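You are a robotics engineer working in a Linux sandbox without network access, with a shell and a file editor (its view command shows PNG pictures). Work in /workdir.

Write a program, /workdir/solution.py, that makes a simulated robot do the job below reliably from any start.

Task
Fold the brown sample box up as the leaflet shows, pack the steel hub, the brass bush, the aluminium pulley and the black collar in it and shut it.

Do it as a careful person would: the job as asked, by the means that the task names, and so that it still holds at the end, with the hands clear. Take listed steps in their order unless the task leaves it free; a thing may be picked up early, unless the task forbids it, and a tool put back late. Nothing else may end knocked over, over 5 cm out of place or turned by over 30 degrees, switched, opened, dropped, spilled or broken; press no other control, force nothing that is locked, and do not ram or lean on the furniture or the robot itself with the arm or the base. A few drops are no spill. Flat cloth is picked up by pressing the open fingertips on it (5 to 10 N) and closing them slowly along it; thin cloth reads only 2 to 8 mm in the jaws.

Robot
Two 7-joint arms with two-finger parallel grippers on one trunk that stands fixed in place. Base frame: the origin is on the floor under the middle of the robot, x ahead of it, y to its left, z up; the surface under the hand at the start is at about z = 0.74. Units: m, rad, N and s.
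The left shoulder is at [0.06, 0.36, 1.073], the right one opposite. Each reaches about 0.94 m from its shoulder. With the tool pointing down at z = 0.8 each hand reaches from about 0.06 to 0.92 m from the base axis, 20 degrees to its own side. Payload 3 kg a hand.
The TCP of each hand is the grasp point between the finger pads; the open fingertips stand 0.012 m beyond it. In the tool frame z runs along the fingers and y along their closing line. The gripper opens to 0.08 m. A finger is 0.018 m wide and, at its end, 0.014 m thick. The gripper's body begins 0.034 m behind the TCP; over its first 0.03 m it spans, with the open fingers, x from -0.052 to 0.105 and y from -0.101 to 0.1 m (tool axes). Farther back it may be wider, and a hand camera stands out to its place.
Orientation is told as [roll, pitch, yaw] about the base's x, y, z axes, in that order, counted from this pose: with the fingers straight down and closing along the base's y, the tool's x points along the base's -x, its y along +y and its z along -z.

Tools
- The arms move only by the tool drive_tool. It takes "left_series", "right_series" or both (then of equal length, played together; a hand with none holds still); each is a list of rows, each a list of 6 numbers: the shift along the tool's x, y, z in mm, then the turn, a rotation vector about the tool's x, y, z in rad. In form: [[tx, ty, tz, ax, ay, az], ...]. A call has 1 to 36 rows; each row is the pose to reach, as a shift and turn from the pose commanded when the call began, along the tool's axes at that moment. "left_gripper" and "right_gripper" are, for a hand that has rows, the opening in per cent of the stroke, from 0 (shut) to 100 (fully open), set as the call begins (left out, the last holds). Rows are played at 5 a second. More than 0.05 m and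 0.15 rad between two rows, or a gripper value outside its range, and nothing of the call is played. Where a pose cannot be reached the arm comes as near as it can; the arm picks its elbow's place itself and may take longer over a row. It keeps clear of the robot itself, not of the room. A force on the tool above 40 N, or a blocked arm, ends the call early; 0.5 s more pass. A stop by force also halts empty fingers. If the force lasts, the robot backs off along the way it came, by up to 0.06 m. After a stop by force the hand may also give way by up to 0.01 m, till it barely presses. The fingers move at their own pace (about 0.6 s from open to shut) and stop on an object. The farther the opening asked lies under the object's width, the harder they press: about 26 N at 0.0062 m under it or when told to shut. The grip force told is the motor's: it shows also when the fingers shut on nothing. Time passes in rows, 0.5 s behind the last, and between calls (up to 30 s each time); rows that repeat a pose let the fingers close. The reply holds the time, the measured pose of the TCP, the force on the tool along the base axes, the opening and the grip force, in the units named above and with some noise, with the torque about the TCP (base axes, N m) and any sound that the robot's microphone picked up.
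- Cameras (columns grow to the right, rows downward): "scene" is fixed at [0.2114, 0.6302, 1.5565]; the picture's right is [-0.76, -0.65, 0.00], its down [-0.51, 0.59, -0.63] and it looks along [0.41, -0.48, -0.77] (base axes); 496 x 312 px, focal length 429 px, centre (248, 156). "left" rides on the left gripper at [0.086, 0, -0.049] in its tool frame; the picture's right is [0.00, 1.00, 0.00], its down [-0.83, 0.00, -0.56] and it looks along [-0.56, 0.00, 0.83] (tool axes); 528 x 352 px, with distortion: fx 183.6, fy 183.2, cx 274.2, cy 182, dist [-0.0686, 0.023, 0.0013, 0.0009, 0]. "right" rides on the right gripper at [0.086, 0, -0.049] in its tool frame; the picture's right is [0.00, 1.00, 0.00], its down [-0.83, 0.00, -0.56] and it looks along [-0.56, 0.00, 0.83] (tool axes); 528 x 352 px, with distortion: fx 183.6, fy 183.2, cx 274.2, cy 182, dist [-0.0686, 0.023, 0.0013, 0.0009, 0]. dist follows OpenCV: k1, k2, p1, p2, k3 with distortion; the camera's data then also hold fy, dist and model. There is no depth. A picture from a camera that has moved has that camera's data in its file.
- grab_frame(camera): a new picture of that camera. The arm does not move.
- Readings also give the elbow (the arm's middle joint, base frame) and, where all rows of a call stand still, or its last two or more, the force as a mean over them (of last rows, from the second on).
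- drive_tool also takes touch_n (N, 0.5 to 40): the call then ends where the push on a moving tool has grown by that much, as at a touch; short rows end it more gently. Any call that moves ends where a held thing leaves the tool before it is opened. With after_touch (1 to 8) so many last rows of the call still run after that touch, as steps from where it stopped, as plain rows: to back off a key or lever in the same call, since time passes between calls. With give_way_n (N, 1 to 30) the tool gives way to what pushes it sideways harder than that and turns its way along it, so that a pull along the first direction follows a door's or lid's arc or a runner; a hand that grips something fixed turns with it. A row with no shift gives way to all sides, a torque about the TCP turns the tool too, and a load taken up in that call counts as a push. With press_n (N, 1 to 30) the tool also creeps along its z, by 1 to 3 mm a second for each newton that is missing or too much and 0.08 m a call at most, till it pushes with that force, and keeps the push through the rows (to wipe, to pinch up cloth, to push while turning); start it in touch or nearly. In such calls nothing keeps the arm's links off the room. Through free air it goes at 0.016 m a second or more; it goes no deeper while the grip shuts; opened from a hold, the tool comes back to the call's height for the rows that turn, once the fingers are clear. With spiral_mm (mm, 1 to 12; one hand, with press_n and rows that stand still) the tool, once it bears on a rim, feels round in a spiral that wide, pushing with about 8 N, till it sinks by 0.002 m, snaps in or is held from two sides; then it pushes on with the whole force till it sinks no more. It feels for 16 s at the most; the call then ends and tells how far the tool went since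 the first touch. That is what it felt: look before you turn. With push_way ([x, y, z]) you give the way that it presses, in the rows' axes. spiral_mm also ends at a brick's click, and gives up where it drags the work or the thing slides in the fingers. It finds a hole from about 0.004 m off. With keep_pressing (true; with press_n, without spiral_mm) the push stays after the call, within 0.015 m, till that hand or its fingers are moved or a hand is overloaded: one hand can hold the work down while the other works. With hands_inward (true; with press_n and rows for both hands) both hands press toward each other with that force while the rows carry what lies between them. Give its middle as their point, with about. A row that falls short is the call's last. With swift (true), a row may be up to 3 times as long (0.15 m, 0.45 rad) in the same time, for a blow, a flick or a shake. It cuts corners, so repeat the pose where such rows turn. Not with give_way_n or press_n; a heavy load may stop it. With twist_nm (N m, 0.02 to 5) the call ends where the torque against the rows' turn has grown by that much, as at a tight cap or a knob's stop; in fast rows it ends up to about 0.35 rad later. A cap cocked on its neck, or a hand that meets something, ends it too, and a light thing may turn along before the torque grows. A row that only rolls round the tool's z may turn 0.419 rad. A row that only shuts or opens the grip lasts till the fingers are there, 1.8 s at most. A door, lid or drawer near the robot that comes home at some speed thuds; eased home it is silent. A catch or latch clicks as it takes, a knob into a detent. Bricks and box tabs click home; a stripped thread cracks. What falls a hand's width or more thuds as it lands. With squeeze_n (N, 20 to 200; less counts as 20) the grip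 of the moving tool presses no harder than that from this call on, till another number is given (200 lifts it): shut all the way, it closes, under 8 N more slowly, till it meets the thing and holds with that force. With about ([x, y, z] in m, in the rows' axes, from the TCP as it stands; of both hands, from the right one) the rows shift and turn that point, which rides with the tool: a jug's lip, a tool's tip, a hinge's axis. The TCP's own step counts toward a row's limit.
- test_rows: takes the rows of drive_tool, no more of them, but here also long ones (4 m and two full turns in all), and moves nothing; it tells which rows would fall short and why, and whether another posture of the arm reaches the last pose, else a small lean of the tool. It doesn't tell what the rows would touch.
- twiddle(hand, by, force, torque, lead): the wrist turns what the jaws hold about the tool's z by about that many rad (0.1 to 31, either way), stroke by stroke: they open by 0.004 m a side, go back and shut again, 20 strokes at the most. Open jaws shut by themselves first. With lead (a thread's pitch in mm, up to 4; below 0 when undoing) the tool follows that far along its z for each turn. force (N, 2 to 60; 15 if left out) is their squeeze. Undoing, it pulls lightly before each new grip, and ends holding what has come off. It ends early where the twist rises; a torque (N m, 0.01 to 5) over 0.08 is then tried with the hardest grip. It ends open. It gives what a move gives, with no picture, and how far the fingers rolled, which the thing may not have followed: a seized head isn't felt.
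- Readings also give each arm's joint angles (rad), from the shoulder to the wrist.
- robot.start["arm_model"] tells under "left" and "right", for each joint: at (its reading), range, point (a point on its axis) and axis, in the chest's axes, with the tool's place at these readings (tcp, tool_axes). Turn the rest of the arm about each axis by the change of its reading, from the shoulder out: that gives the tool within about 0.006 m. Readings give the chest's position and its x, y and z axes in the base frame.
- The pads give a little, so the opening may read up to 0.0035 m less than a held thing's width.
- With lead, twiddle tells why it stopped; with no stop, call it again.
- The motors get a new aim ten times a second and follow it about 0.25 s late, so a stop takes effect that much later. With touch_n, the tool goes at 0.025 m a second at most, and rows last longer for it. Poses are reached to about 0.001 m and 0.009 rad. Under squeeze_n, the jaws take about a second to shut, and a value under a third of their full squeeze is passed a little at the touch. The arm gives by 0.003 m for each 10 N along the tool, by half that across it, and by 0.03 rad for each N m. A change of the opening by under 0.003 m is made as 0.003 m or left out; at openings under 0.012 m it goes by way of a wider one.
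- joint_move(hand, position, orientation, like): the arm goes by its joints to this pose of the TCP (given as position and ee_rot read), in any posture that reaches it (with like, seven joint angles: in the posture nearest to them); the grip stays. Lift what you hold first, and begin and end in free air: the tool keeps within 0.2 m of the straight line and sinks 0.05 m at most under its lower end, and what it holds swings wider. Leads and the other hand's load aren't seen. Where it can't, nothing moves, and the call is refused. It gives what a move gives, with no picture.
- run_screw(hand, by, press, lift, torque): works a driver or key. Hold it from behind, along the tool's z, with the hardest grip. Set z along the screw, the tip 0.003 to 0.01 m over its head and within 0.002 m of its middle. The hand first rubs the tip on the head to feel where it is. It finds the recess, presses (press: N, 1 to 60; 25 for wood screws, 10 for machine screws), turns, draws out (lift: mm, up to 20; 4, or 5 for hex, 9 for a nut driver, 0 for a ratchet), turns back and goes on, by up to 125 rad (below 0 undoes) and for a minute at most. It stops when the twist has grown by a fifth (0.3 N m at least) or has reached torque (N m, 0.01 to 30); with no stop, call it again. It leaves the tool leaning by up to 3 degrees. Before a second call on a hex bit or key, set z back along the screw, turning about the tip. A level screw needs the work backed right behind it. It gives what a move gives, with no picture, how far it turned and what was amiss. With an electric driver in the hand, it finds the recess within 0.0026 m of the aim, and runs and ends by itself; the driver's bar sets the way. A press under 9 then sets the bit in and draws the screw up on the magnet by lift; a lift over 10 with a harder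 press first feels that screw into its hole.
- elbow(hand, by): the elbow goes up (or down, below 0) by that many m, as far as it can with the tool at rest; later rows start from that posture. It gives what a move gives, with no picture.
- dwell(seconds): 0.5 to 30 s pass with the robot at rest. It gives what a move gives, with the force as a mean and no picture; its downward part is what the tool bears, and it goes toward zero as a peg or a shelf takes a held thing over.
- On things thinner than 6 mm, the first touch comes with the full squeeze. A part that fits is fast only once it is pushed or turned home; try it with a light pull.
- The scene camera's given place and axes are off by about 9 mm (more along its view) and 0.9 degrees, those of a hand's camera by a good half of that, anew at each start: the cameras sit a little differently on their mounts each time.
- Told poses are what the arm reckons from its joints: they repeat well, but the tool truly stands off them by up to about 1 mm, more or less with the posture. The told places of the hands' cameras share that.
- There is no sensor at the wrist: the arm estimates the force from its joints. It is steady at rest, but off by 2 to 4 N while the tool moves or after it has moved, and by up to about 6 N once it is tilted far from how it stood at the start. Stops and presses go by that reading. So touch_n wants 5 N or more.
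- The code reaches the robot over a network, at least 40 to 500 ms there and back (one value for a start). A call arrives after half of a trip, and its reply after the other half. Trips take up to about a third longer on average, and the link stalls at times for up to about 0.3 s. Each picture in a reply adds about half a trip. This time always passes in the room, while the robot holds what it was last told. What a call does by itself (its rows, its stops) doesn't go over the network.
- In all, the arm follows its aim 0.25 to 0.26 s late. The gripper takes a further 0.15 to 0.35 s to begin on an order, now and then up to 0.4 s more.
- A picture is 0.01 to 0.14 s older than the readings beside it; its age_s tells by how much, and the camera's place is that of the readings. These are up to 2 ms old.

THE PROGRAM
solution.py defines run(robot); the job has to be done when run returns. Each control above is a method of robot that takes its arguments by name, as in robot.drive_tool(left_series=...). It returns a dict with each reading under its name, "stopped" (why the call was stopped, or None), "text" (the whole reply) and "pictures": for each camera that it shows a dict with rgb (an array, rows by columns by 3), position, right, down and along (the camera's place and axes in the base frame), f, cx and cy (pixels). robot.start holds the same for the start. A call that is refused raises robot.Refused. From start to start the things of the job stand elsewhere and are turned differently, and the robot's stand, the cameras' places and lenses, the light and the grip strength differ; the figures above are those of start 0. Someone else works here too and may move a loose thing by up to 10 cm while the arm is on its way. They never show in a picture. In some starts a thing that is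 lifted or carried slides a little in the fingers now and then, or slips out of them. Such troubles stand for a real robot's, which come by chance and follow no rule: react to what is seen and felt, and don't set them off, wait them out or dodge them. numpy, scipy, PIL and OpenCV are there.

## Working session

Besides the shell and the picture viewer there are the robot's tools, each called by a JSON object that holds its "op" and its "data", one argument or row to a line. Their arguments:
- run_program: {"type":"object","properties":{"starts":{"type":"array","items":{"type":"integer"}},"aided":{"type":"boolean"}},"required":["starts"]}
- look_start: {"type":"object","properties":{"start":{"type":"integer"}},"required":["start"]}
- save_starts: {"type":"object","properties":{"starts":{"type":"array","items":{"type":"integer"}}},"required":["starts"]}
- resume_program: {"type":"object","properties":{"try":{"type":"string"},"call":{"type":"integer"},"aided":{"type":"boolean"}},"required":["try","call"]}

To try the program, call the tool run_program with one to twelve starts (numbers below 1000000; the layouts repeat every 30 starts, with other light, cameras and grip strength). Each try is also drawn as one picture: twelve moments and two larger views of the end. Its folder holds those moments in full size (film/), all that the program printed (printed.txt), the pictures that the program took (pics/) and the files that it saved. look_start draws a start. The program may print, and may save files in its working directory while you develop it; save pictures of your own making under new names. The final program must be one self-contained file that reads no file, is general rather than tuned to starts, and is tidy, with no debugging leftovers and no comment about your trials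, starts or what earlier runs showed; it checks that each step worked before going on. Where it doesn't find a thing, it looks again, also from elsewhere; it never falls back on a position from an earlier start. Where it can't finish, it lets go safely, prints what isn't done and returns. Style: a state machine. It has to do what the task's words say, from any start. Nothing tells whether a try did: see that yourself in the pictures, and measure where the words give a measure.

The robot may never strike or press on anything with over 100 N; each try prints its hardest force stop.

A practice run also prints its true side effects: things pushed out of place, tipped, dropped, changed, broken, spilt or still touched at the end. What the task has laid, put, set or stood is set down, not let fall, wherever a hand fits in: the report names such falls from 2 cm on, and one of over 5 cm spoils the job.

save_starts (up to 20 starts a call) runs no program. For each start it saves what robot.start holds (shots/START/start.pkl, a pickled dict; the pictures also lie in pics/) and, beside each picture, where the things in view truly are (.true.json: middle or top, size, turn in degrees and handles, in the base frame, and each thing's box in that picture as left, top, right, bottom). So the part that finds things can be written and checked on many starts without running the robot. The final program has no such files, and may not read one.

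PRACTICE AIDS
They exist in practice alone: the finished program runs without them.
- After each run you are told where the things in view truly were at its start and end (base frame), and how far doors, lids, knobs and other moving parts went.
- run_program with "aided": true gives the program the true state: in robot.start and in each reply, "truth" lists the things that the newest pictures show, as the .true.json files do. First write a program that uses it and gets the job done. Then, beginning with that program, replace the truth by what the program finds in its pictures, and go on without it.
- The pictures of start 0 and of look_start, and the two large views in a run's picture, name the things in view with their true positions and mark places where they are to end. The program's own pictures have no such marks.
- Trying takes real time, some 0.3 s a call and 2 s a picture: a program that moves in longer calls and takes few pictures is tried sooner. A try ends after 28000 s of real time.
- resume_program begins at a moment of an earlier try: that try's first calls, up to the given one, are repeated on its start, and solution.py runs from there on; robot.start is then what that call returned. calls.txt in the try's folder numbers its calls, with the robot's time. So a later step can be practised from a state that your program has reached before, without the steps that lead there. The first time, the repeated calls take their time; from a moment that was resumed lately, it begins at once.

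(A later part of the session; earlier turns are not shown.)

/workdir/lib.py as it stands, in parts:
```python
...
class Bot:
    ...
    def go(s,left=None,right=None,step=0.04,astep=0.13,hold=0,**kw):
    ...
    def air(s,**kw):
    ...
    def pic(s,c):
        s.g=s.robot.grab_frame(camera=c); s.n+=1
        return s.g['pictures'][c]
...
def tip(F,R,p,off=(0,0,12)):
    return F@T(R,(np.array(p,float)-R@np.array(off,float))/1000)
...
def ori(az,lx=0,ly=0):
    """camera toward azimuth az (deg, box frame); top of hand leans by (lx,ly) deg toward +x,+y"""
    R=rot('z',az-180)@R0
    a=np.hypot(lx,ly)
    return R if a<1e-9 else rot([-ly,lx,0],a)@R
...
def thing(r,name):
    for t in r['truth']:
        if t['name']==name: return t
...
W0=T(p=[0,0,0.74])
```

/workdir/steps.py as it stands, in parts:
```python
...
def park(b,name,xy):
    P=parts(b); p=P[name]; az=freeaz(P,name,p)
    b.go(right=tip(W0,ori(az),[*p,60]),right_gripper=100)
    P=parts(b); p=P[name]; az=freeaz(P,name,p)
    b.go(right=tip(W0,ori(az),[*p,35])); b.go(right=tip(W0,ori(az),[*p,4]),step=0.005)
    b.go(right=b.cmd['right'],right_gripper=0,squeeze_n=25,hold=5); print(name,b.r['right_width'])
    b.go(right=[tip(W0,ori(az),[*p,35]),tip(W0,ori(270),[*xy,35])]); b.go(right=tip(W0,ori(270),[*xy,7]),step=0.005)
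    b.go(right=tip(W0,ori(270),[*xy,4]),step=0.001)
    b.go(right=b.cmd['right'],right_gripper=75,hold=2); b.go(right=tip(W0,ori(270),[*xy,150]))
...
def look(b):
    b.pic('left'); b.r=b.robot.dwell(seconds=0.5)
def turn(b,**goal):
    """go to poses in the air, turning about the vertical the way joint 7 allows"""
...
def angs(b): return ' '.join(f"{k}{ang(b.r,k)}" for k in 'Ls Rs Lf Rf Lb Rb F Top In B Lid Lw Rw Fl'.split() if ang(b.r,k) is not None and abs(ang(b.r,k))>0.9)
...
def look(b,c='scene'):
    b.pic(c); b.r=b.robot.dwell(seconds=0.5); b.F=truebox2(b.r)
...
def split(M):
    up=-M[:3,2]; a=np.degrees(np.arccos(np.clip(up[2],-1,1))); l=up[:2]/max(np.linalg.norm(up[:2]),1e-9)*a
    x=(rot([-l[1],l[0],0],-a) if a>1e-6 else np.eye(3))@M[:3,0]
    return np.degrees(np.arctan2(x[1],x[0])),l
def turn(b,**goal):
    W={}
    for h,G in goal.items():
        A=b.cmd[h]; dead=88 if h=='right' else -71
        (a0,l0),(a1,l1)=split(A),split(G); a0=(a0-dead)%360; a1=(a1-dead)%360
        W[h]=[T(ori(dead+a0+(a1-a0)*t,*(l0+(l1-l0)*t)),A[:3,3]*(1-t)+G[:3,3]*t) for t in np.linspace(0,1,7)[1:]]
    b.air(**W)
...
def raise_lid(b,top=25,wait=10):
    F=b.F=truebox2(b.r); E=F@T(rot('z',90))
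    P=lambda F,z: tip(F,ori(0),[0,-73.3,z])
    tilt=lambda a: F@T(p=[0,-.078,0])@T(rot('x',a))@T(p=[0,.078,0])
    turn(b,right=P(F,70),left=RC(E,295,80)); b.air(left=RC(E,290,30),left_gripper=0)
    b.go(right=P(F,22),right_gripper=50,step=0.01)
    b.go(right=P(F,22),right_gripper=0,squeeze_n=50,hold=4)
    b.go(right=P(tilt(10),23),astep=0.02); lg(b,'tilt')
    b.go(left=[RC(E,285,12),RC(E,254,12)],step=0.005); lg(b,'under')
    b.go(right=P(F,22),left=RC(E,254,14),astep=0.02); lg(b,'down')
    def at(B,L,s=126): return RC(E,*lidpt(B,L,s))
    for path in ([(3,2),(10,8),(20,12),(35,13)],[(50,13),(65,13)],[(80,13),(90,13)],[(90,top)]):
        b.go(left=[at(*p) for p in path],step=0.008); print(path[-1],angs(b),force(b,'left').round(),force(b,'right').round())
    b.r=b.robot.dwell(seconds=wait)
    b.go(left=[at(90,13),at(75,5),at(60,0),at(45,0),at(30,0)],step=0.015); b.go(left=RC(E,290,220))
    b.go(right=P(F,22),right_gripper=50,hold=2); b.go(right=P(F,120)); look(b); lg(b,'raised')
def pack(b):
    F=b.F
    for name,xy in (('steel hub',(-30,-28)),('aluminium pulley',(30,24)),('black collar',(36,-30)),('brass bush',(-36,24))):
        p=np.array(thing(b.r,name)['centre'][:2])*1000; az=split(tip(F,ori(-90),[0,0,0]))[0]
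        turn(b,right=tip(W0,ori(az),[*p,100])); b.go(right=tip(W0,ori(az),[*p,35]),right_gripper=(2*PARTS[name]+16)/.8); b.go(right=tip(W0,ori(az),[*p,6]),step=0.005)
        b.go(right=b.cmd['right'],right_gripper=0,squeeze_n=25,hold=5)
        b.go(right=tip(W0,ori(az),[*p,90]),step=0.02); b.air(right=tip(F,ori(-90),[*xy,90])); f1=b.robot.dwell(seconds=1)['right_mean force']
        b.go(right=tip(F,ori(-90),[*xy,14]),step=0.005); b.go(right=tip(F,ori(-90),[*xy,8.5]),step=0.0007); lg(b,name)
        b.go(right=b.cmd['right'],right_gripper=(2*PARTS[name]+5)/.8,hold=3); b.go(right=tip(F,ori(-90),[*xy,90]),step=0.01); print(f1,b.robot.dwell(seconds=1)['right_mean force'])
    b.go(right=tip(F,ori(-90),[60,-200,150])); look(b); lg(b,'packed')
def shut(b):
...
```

View /workdir/runs/066_start13/film.png

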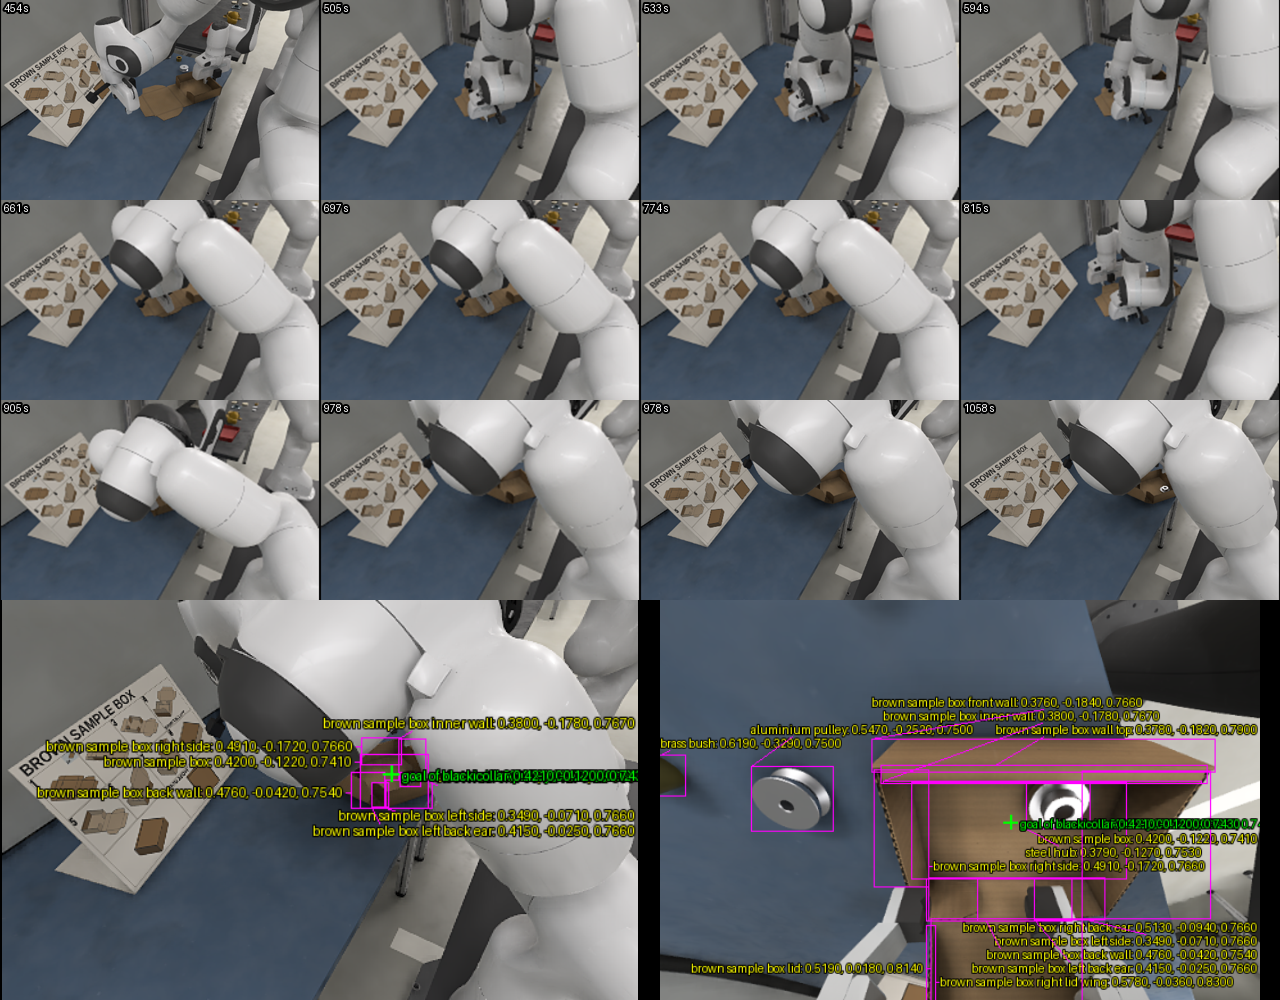

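```bash
cd /workdir && sed -n '404,450p' runs/066_start13/calls.txt
```

```text
404 972.9 s drive_tool
405 974.4 s drive_tool
406 976.0 s drive_tool
407 977.9 s drive_tool
408 978.0 s grab_frame
409 979.2 s dwell
410 983.6 s drive_tool
411 985.2 s drive_tool
412 987.1 s drive_tool
413 989.6 s drive_tool
414 991.4 s drive_tool
415 994.1 s drive_tool
416 995.9 s dwell
417 999.8 s drive_tool
418 1002.1 s drive_tool
419 1004.0 s drive_tool
420 1006.5 s drive_tool
421 1008.1 s dwell
422 1010.0 s drive_tool
423 1011.7 s drive_tool
424 1013.6 s drive_tool
425 1015.9 s drive_tool
426 1017.2 s drive_tool
427 1018.9 s drive_tool
428 1020.6 s dwell
429 1024.5 s drive_tool
430 1026.7 s drive_tool
431 1028.6 s drive_tool
432 1031.1 s drive_tool
433 1032.8 s dwell
434 1034.7 s drive_tool
435 1035.9 s drive_tool
436 1037.8 s drive_tool
437 1040.1 s drive_tool
438 1042.0 s drive_tool
439 1043.7 s drive_tool
440 1045.4 s dwell
441 1049.2 s drive_tool
442 1051.5 s drive_tool
443 1053.8 s drive_tool
444 1056.3 s drive_tool
445 1057.9 s dwell
```

```bash
cd /workdir && python3 - <<'EOF'
s=open('steps.py').read()
s=s.replace("""        b.go(right=b.cmd['right'],right_gripper=0,squeeze_n=25,hold=5)
        b.go(right=tip(W0,ori(az),[*p,90]),step=0.02); b.air(right=tip(F,ori(-90),[*xy,90])); f1=b.robot.dwell(seconds=1)['right_mean force']
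""","""        g=lambda t: print(name,t,b.r['right_width'],b.r['right_finger_force'],b.r['right_position'],thing(b.r,name)['centre'],b.r['text'].split('\\n')[-1][:60])
        b.go(right=b.cmd['right'],right_gripper=0,squeeze_n=40,hold=5); g('shut')
        b.go(right=tip(W0,ori(az),[*p,16]),step=0.003); g('16')
        b.go(right=tip(W0,ori(az),[*p,90]),step=0.02); g('90'); b.air(right=tip(F,ori(-90),[*xy,90])); f1=b.robot.dwell(seconds=1)['right_mean force']
""")
s=s.replace("""        p=np.array(thing(b.r,name)['centre'][:2])*1000; az=split(tip(F,ori(-90),[0,0,0]))[0]
""","""        turn(b,right=tip(W0,ori(180),[600,-280,200])); b.pic('right'); b.r=b.robot.dwell(seconds=0.5)
        p=np.array(thing(b.r,name)['centre'][:2])*1000; az=split(tip(F,ori(-90),[0,0,0]))[0]
""")
s=s.replace("b.go(right=tip(W0,ori(az),[*p,6]),step=0.005)","b.go(right=tip(W0,ori(az),[*p,5]),step=0.005)").replace("[*xy,8.5]","[*xy,7.5]")
s=s.replace("[(90,top)]):","[(90,top)]):")
open('steps.py','w').write(s)
EOF
cat > solution.py <<'EOF'
import sys; sys.path.insert(0,'/workdir')
from steps import *
def run(robot):
    b=Bot(robot); look(b)
    raise_lid(b,14); print(angs(b)); pack(b); shut(b)
EOF
```

```text
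(no output)
```

{"op": "resume_program", "data": {
  "try": "065_start13",
  "call": 389,
  "aided": true
}}

```text
start 13: the program crashed; ended at 1019 s after 39 calls; force stops 0; side effects: none; picture: runs/067_start13/film.png
truly, at the start (base frame, m): brown sample box middle [0.508, 0.151, 0.741], turned 0.0 degrees; steel hub middle [0.575, -0.122, 0.75], turned 137.0 degrees; brown sample box inside top [0.508, 0.153, 0.743], turned 0.0 degrees; brass bush middle [0.431, -0.043, 0.75], turned -177.0 degrees; aluminium pulley middle [0.55, -0.251, 0.75], turned -21.0 degrees; black collar middle [0.46, -0.185, 0.748], turned 71.0 degrees; brown sample box back wall middle [0.508, 0.252, 0.741], turned to -0.0 degrees (shut 90.0, open 0.0); brown sample box right back ear middle [0.618, 0.252, 0.741], turned to 0.0 degrees (shut 90.0, open 0.0); brown sample box right side middle [0.619, 0.152, 0.741], turned to 0.0 degrees (shut 90.0, open 0.0); brown sample box lid middle [0.508, 0.348, 0.741], turned to 0.0 degrees (shut 90.0, open 0.0); brown sample box right lid wing middle [0.608, 0.351, 0.741], turned to 0.0 degrees (shut 90.0, open 0.0); brown sample box left back ear middle [0.398, 0.251, 0.741], turned to 0.0 degrees (shut 90.0, open 0.0); brown sample box left side middle [0.398, 0.151, 0.741], turned to 0.0 degrees (shut 90.0, open 0.0); brown sample box left lid wing middle [0.407, 0.35, 0.741], turned to 0.0 degrees (shut 90.0, open 0.0); brown sample box front wall middle [0.509, 0.051, 0.741], turned to -0.0 degrees (shut 90.0, open 0.0); brown sample box right front ear middle [0.619, 0.049, 0.741], turned to -0.0 degrees (shut 90.0, open 0.0)
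truly, at the end (base frame, m): brown sample box middle [0.419, -0.121, 0.741], turned -35.0 degrees; steel hub middle [0.378, -0.125, 0.753], turned -134.0 degrees; brown sample box inside top [0.42, -0.12, 0.743], turned -35.0 degrees; brass bush middle [0.619, -0.329, 0.75], turned -82.0 degrees; aluminium pulley middle [0.55, -0.251, 0.75], turned -21.0 degrees; brown sample box lid flap middle [0.547, 0.059, 0.862], turned to 103.4 degrees (shut 90.0, open 0.0); brown sample box lid middle [0.521, 0.022, 0.809], turned to -1.6 degrees (shut 90.0, open 0.0); brown sample box right lid wing middle [0.582, -0.03, 0.826], turned to 96.1 degrees (shut 90.0, open 0.0); brown sample box left lid wing middle [0.452, 0.062, 0.826], turned to 98.8 degrees (shut 90.0, open 0.0); brown sample box right side middle [0.491, -0.171, 0.766], turned to 88.8 degrees (shut 90.0, open 0.0); brown sample box right front ear middle [0.424, -0.215, 0.766], turned to 89.6 degrees (shut 90.0, open 0.0); brown sample box right back ear middle [0.513, -0.094, 0.766], turned to 83.8 degrees (shut 90.0, open 0.0); brown sample box wall top middle [0.377, -0.181, 0.79], turned to 76.9 degrees (shut 90.0, open 0.0); brown sample box back wall middle [0.475, -0.043, 0.755], turned to 35.3 degrees (shut 90.0, open 0.0); brown sample box inner wall middle [0.379, -0.178, 0.767], turned to 102.0 degrees (shut 90.0, open 0.0); brown sample box left back ear middle [0.414, -0.024, 0.766], turned to 84.0 degrees (shut 90.0, open 0.0)
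truly, parts that move: brown sample box back wall turns from 90 (shut) to 0 (open) degrees: -0 at the start, -0 to 90.5 on the way, 35.3 at the end; brown sample box right back ear turns from 90 (shut) to 0 (open) degrees: 0 at the start, 0 to 83.8 on the way, 83.8 at the end; brown sample box right side turns from 90 (shut) to 0 (open) degrees: 0 at the start, 0 to 88.8 on the way, 88.8 at the end; brown sample box lid turns from 90 (shut) to 0 (open) degrees: 0 at the start, -1.8 to 12.6 on the way, -1.6 at the end; brown sample box right lid wing turns from 90 (shut) to 0 (open) degrees: 0 at the start, 0 to 96.2 on the way, 96.1 at the end; brown sample box left back ear turns from 90 (shut) to 0 (open) degrees: 0 at the start, 0 to 90 on the way, 84 at the end; brown sample box left side turns from 90 (shut) to 0 (open) degrees: 0 at the start, 0 to 88.8 on the way, 88.8 at the end; brown sample box left lid wing turns from 90 (shut) to 0 (open) degrees: 0 at the start, 0 to 98.8 on the way, 98.8 at the end
 0.0], [0.0, 0.0, 1.
[1008.2] steel hub L(0.1,298.7,216.7)F[2,-2,-1] R(-30.6,-28.4,8.3)F[-1,1,0] | box[0.419,-0.121,0.741] y-35.0 t0 In=102.0 Ls=88.8 Top=76.9 Rf=89.6 Lb=84.0 Rs=88.8 B=35.3 Fl=103.4 Rb=83.8 Lid=-1.6 Rw=96.1
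[-1.33, 1.28, -0.46] [-0.55, 1.34, -1.15]
/workdir/lib.py:6: RuntimeWarning: invalid value encountered in divide
  a={'x':[1,0,0],'y':[0,1,0],'z':[0,0,1]}[ax] if isinstance(ax,str) else np.array(ax,float)/np.linalg.norm(ax)
  r = _umath_linalg.det(a, signature=signature)
Traceback (most recent call last):
  File "solution.py", line 5, in run
    raise_lid(b,14); print(angs(b)); pack(b); shut(b)
                                     ~~~~^^^
  File "/workdir/steps.py", line 484, in pack
    turn(b,right=tip(W0,ori(az),[*p,100])); b.go(right=tip(W0,ori(az),[*p,35]),right_gripper=(2*PARTS[name]+16)/.8); b.go(right=tip(W0,ori(az),[*p,5]),step=0.005)
    ~~~~^^^^^^^^^^^^^^^^^^^^^^^^^^^^^^^^^^
  File "/workdir/steps.py", line 365, in turn
    b.air(**W)
    ~~~~~^^^^^
  File "/workdir/lib.py", line 51, in air
    s.quiet=True; s.go(**kw)
                  ~~~~^^^^^^
  File "/workdir/lib.py", line 31, in go
    d,a=dist(W[h][i],W[h][i+1]); k=max(k,int(np.ceil(d/step-1e-6)),int(np.ceil(a/astep-1e-6)))
        ~~~~^^^^^^^^^^^^^^^^^^^
  File "/workdir/lib.py", line 16, in dist
    return np.linalg.norm(A[:3,3]-B[:3,3]), Rot.from_matrix(A[:3,:3].T@B[:3,:3]).magnitude()
                                            ~~~~~~~~~~~~~~~^^^^^^^^^^^^^^^^^^^^^
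  File "scipy/spatial/transform/_rotation.pyx", line 1159, in scipy.spatial.transform._rotation.Rotation.from_matrix
numpy.linalg.LinAlgError: SVD did not converge
```

```bash
cd /workdir && cat lib.py && cat solution.py && ls runs | tail -15
```

```text
import numpy as np, cv2, pickle, os
from scipy.spatial.transform import Rotation as Rot
np.set_printoptions(precision=4, suppress=True, linewidth=200)
R0=np.diag([-1.,1,-1])
def rot(ax,deg):
    a={'x':[1,0,0],'y':[0,1,0],'z':[0,0,1]}[ax] if isinstance(ax,str) else np.array(ax,float)/np.linalg.norm(ax)
    return Rot.from_rotvec(np.radians(deg)*np.array(a,float)).as_matrix()
def T(R=np.eye(3),p=(0,0,0)):
    M=np.eye(4); M[:3,:3]=R; M[:3,3]=p; return M
def meas(r,h):
    return T(Rot.from_euler('xyz',r[h+'_ee_rot']).as_matrix()@R0, r[h+'_position'])
def interp(A,B,t):
    rv=Rot.from_matrix(A[:3,:3].T@B[:3,:3]).as_rotvec()
    return T(A[:3,:3]@Rot.from_rotvec(rv*t).as_matrix(), A[:3,3]*(1-t)+B[:3,3]*t)
def dist(A,B):
    return np.linalg.norm(A[:3,3]-B[:3,3]), Rot.from_matrix(A[:3,:3].T@B[:3,:3]).magnitude()
def row(A,B):
    D=np.linalg.inv(A)@B
    return [float(v) for v in list(D[:3,3]*1000)+list(Rot.from_matrix(D[:3,:3]).as_rotvec())]
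class Bot:
    def __init__(s,robot):
        s.robot=robot; s.r=robot.start; s.cmd={h:meas(s.r,h) for h in ('left','right')}; s.n=0; s.quiet=False
    def go(s,left=None,right=None,step=0.04,astep=0.13,hold=0,**kw):
        W={h:(w if isinstance(w,list) else [w]) for h,w in (('left',left),('right',right)) if w is not None}
        n=max(len(w) for w in W.values())
        for h in W: W[h]=[s.cmd[h]]+W[h]+[W[h][-1]]*(n-len(W[h]))
        P={h:[] for h in W}
        for i in range(n):
            k=1
            for h in W:
                d,a=dist(W[h][i],W[h][i+1]); k=max(k,int(np.ceil(d/step-1e-6)),int(np.ceil(a/astep-1e-6)))
            for h in W: P[h]+=[interp(W[h][i],W[h][i+1],(j+1)/k) for j in range(k)]
        for h in W: P[h]+=[P[h][-1]]*hold
        N=len(next(iter(P.values())))
        for i in range(0,N,36):
            a={h+'_series':[row(s.cmd[h],p) for p in P[h][i:i+36]] for h in P}
            s.r=s.robot.drive_tool(**a,**kw); s.n+=1
            for h in P: s.cmd[h]=P[h][i:i+36][-1]
            if s.r['stopped']:
                print('STOPPED',s.r['stopped'])
                for h in P: s.cmd[h]=meas(s.r,h)
                break
            for h in ([] if s.quiet else P):
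                d,a=dist(s.cmd[h],meas(s.r,h))
                f=np.linalg.norm(s.r[h+'_contact_force'])
                if d>0.003+f*0.0005 or a>0.03+f*0.004: print('SHORT',s.n,h,round(d,4),round(a,3),round(f),s.r[h+'_joint angles'])
                if d>0.015+f*0.0005 or a>0.15: raise SystemExit
        return s.r
    def air(s,**kw):
        G={h:(kw[h][-1] if isinstance(kw[h],list) else kw[h]) for h in ('left','right') if h in kw}
        s.quiet=True; s.go(**kw)
        for i in range(3):
            off={h:G[h] for h in G if dist(G[h],meas(s.r,h))[0]>0.0025 or dist(G[h],meas(s.r,h))[1]>0.02}
            if not off: break
            print('resync',{h:np.round(dist(G[h],meas(s.r,h)),3) for h in off})
            for h in off: s.cmd[h]=meas(s.r,h)
            s.go(**off)
        else: print('CANNOT'); raise SystemExit
        s.quiet=False
    def pic(s,c):
        s.g=s.robot.grab_frame(camera=c); s.n+=1
        return s.g['pictures'][c]
SH={'left side':'Ls','right side':'Rs','left front ear':'Lf','right front ear':'Rf','left back ear':'Lb','right back ear':'Rb','front wall':'F','wall top':'Top','inner wall':'In','back wall':'B','lid':'Lid','left lid wing':'Lw','right lid wing':'Rw','lid flap':'Fl'}
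def tr(r):
    out=[]
    for t in r.get('truth',[]):
        n=t['name'].replace('brown sample box','').strip()
        if n=='': out.insert(0,f"box{t['centre']} y{t['yaw']} t{t['tilt']}")
        elif n in SH and abs(t['now'])>0.4: out.append(f"{SH[n]}={t['now']}")
    return ' '.join(out)
def log(b,tag='',h='left'):
    r=b.r
    print(f"[{b.n}] {tag} p={np.array(r[h+'_position'])} F={r[h+'_contact_force']} w={r[h+'_width']} g={r[h+'_finger_force']} | {tr(r)}", [l for l in r['text'].split('\n') if 'sound' in l.lower() or 'heard' in l.lower()] or '')
def truebox(r):
    th={t['name'].replace('brown sample box','').strip():t for t in r['truth']}
    loc={'left side':(-110.6,0),'right side':(110.6,0),'back wall':(0,100.8),'front wall':(0,-100.8),'inner wall':(0,-155.1),'left back ear':(-110.5,100.2),'right back ear':(110.5,100.2),'left front ear':(-110.5,-102.4),'right front ear':(110.5,-102.4),'lid':(0,196.5),'left lid wing':(-100.4,199.3),'right lid wing':(100.4,199.3),'lid flap':(0,287.3),'':(0,0)}
    A=np.array([loc[k] for k in th if k in loc])/1000; B=np.array([th[k]['centre'][:2] for k in th if k in loc])
    a=(A-A.mean(0))@[1,1j]; c=(B-B.mean(0))@[1,1j]
    y=np.angle((a.conj()*c).sum()); R=rot('z',np.degrees(y))
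    o=B.mean(0)-R[:2,:2]@A.mean(0)
    return T(R,[o[0],o[1],0.74])
def tip(F,R,p,off=(0,0,12)):
    return F@T(R,(np.array(p,float)-R@np.array(off,float))/1000)
def ang(r,k):
    for t in r['truth']:
        if SH.get(t['name'].replace('brown sample box','').strip())==k: return t['now']
def ori(az,lx=0,ly=0):
    """camera toward azimuth az (deg, box frame); top of hand leans by (lx,ly) deg toward +x,+y"""
    R=rot('z',az-180)@R0
    a=np.hypot(lx,ly)
    return R if a<1e-9 else rot([-ly,lx,0],a)@R
def lg(b,tag=''):
    r=b.r; s=''
    for h in ('left','right'):
        p=(np.linalg.inv(b.F)@meas(r,h)@[0,0,.012,1])[:3]*1000
        s+=f" {h[0].upper()}({p[0]:.1f},{p[1]:.1f},{p[2]:.1f})F{np.round(r[h+'_contact_force']).astype(int).tolist()}".replace(', ',',')
    print(f"[{r['clock']:.1f}] {tag}{s} | {tr(r)}".replace(', ',','), *[l for l in r['text'].split('\n') if 'sound' in l.lower() or 'heard' in l.lower()])
def sn(d): return np.sin(np.radians(d))
def cs(d): return np.cos(np.radians(d))
def thing(r,name):
    for t in r['truth']:
        if t['name']==name: return t
def truebox2(r):
    th={t['name'].replace('brown sample box','').strip():t for t in r['truth']}
    loc={'left side':(-86.5,0),'right side':(86.5,0),'back wall':(0,76.6),'front wall':(0,-76.6)}
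    A=[(0,0)]+[loc[k] for k in th if k in loc]; B=[th['']['centre'][:2]]+[th[k]['pivot'][:2] for k in th if k in loc]
    A=np.array(A)/1000; B=np.array(B)
    a=(A-A.mean(0))@[1,1j]; c=(B-B.mean(0))@[1,1j]
    y=np.angle((a.conj()*c).sum()+0.01*np.exp(1j*np.radians(th['']['yaw']))); R=rot('z',np.degrees(y))
    o=B.mean(0)-R[:2,:2]@A.mean(0)
    return T(R,[o[0],o[1],0.74])
W0=T(p=[0,0,0.74])
import sys; sys.path.insert(0,'/workdir')
from steps import *
def run(robot):
    b=Bot(robot); look(b)
    raise_lid(b,14); print(angs(b)); pack(b); shut(b)
053_start13
054_start13
055_start13
056_start13
057_start13
058_start13
059_start13
060_start13
061_start13
062_start13
063_start13
064_start13
065_start13
066_start13
067_start13
```

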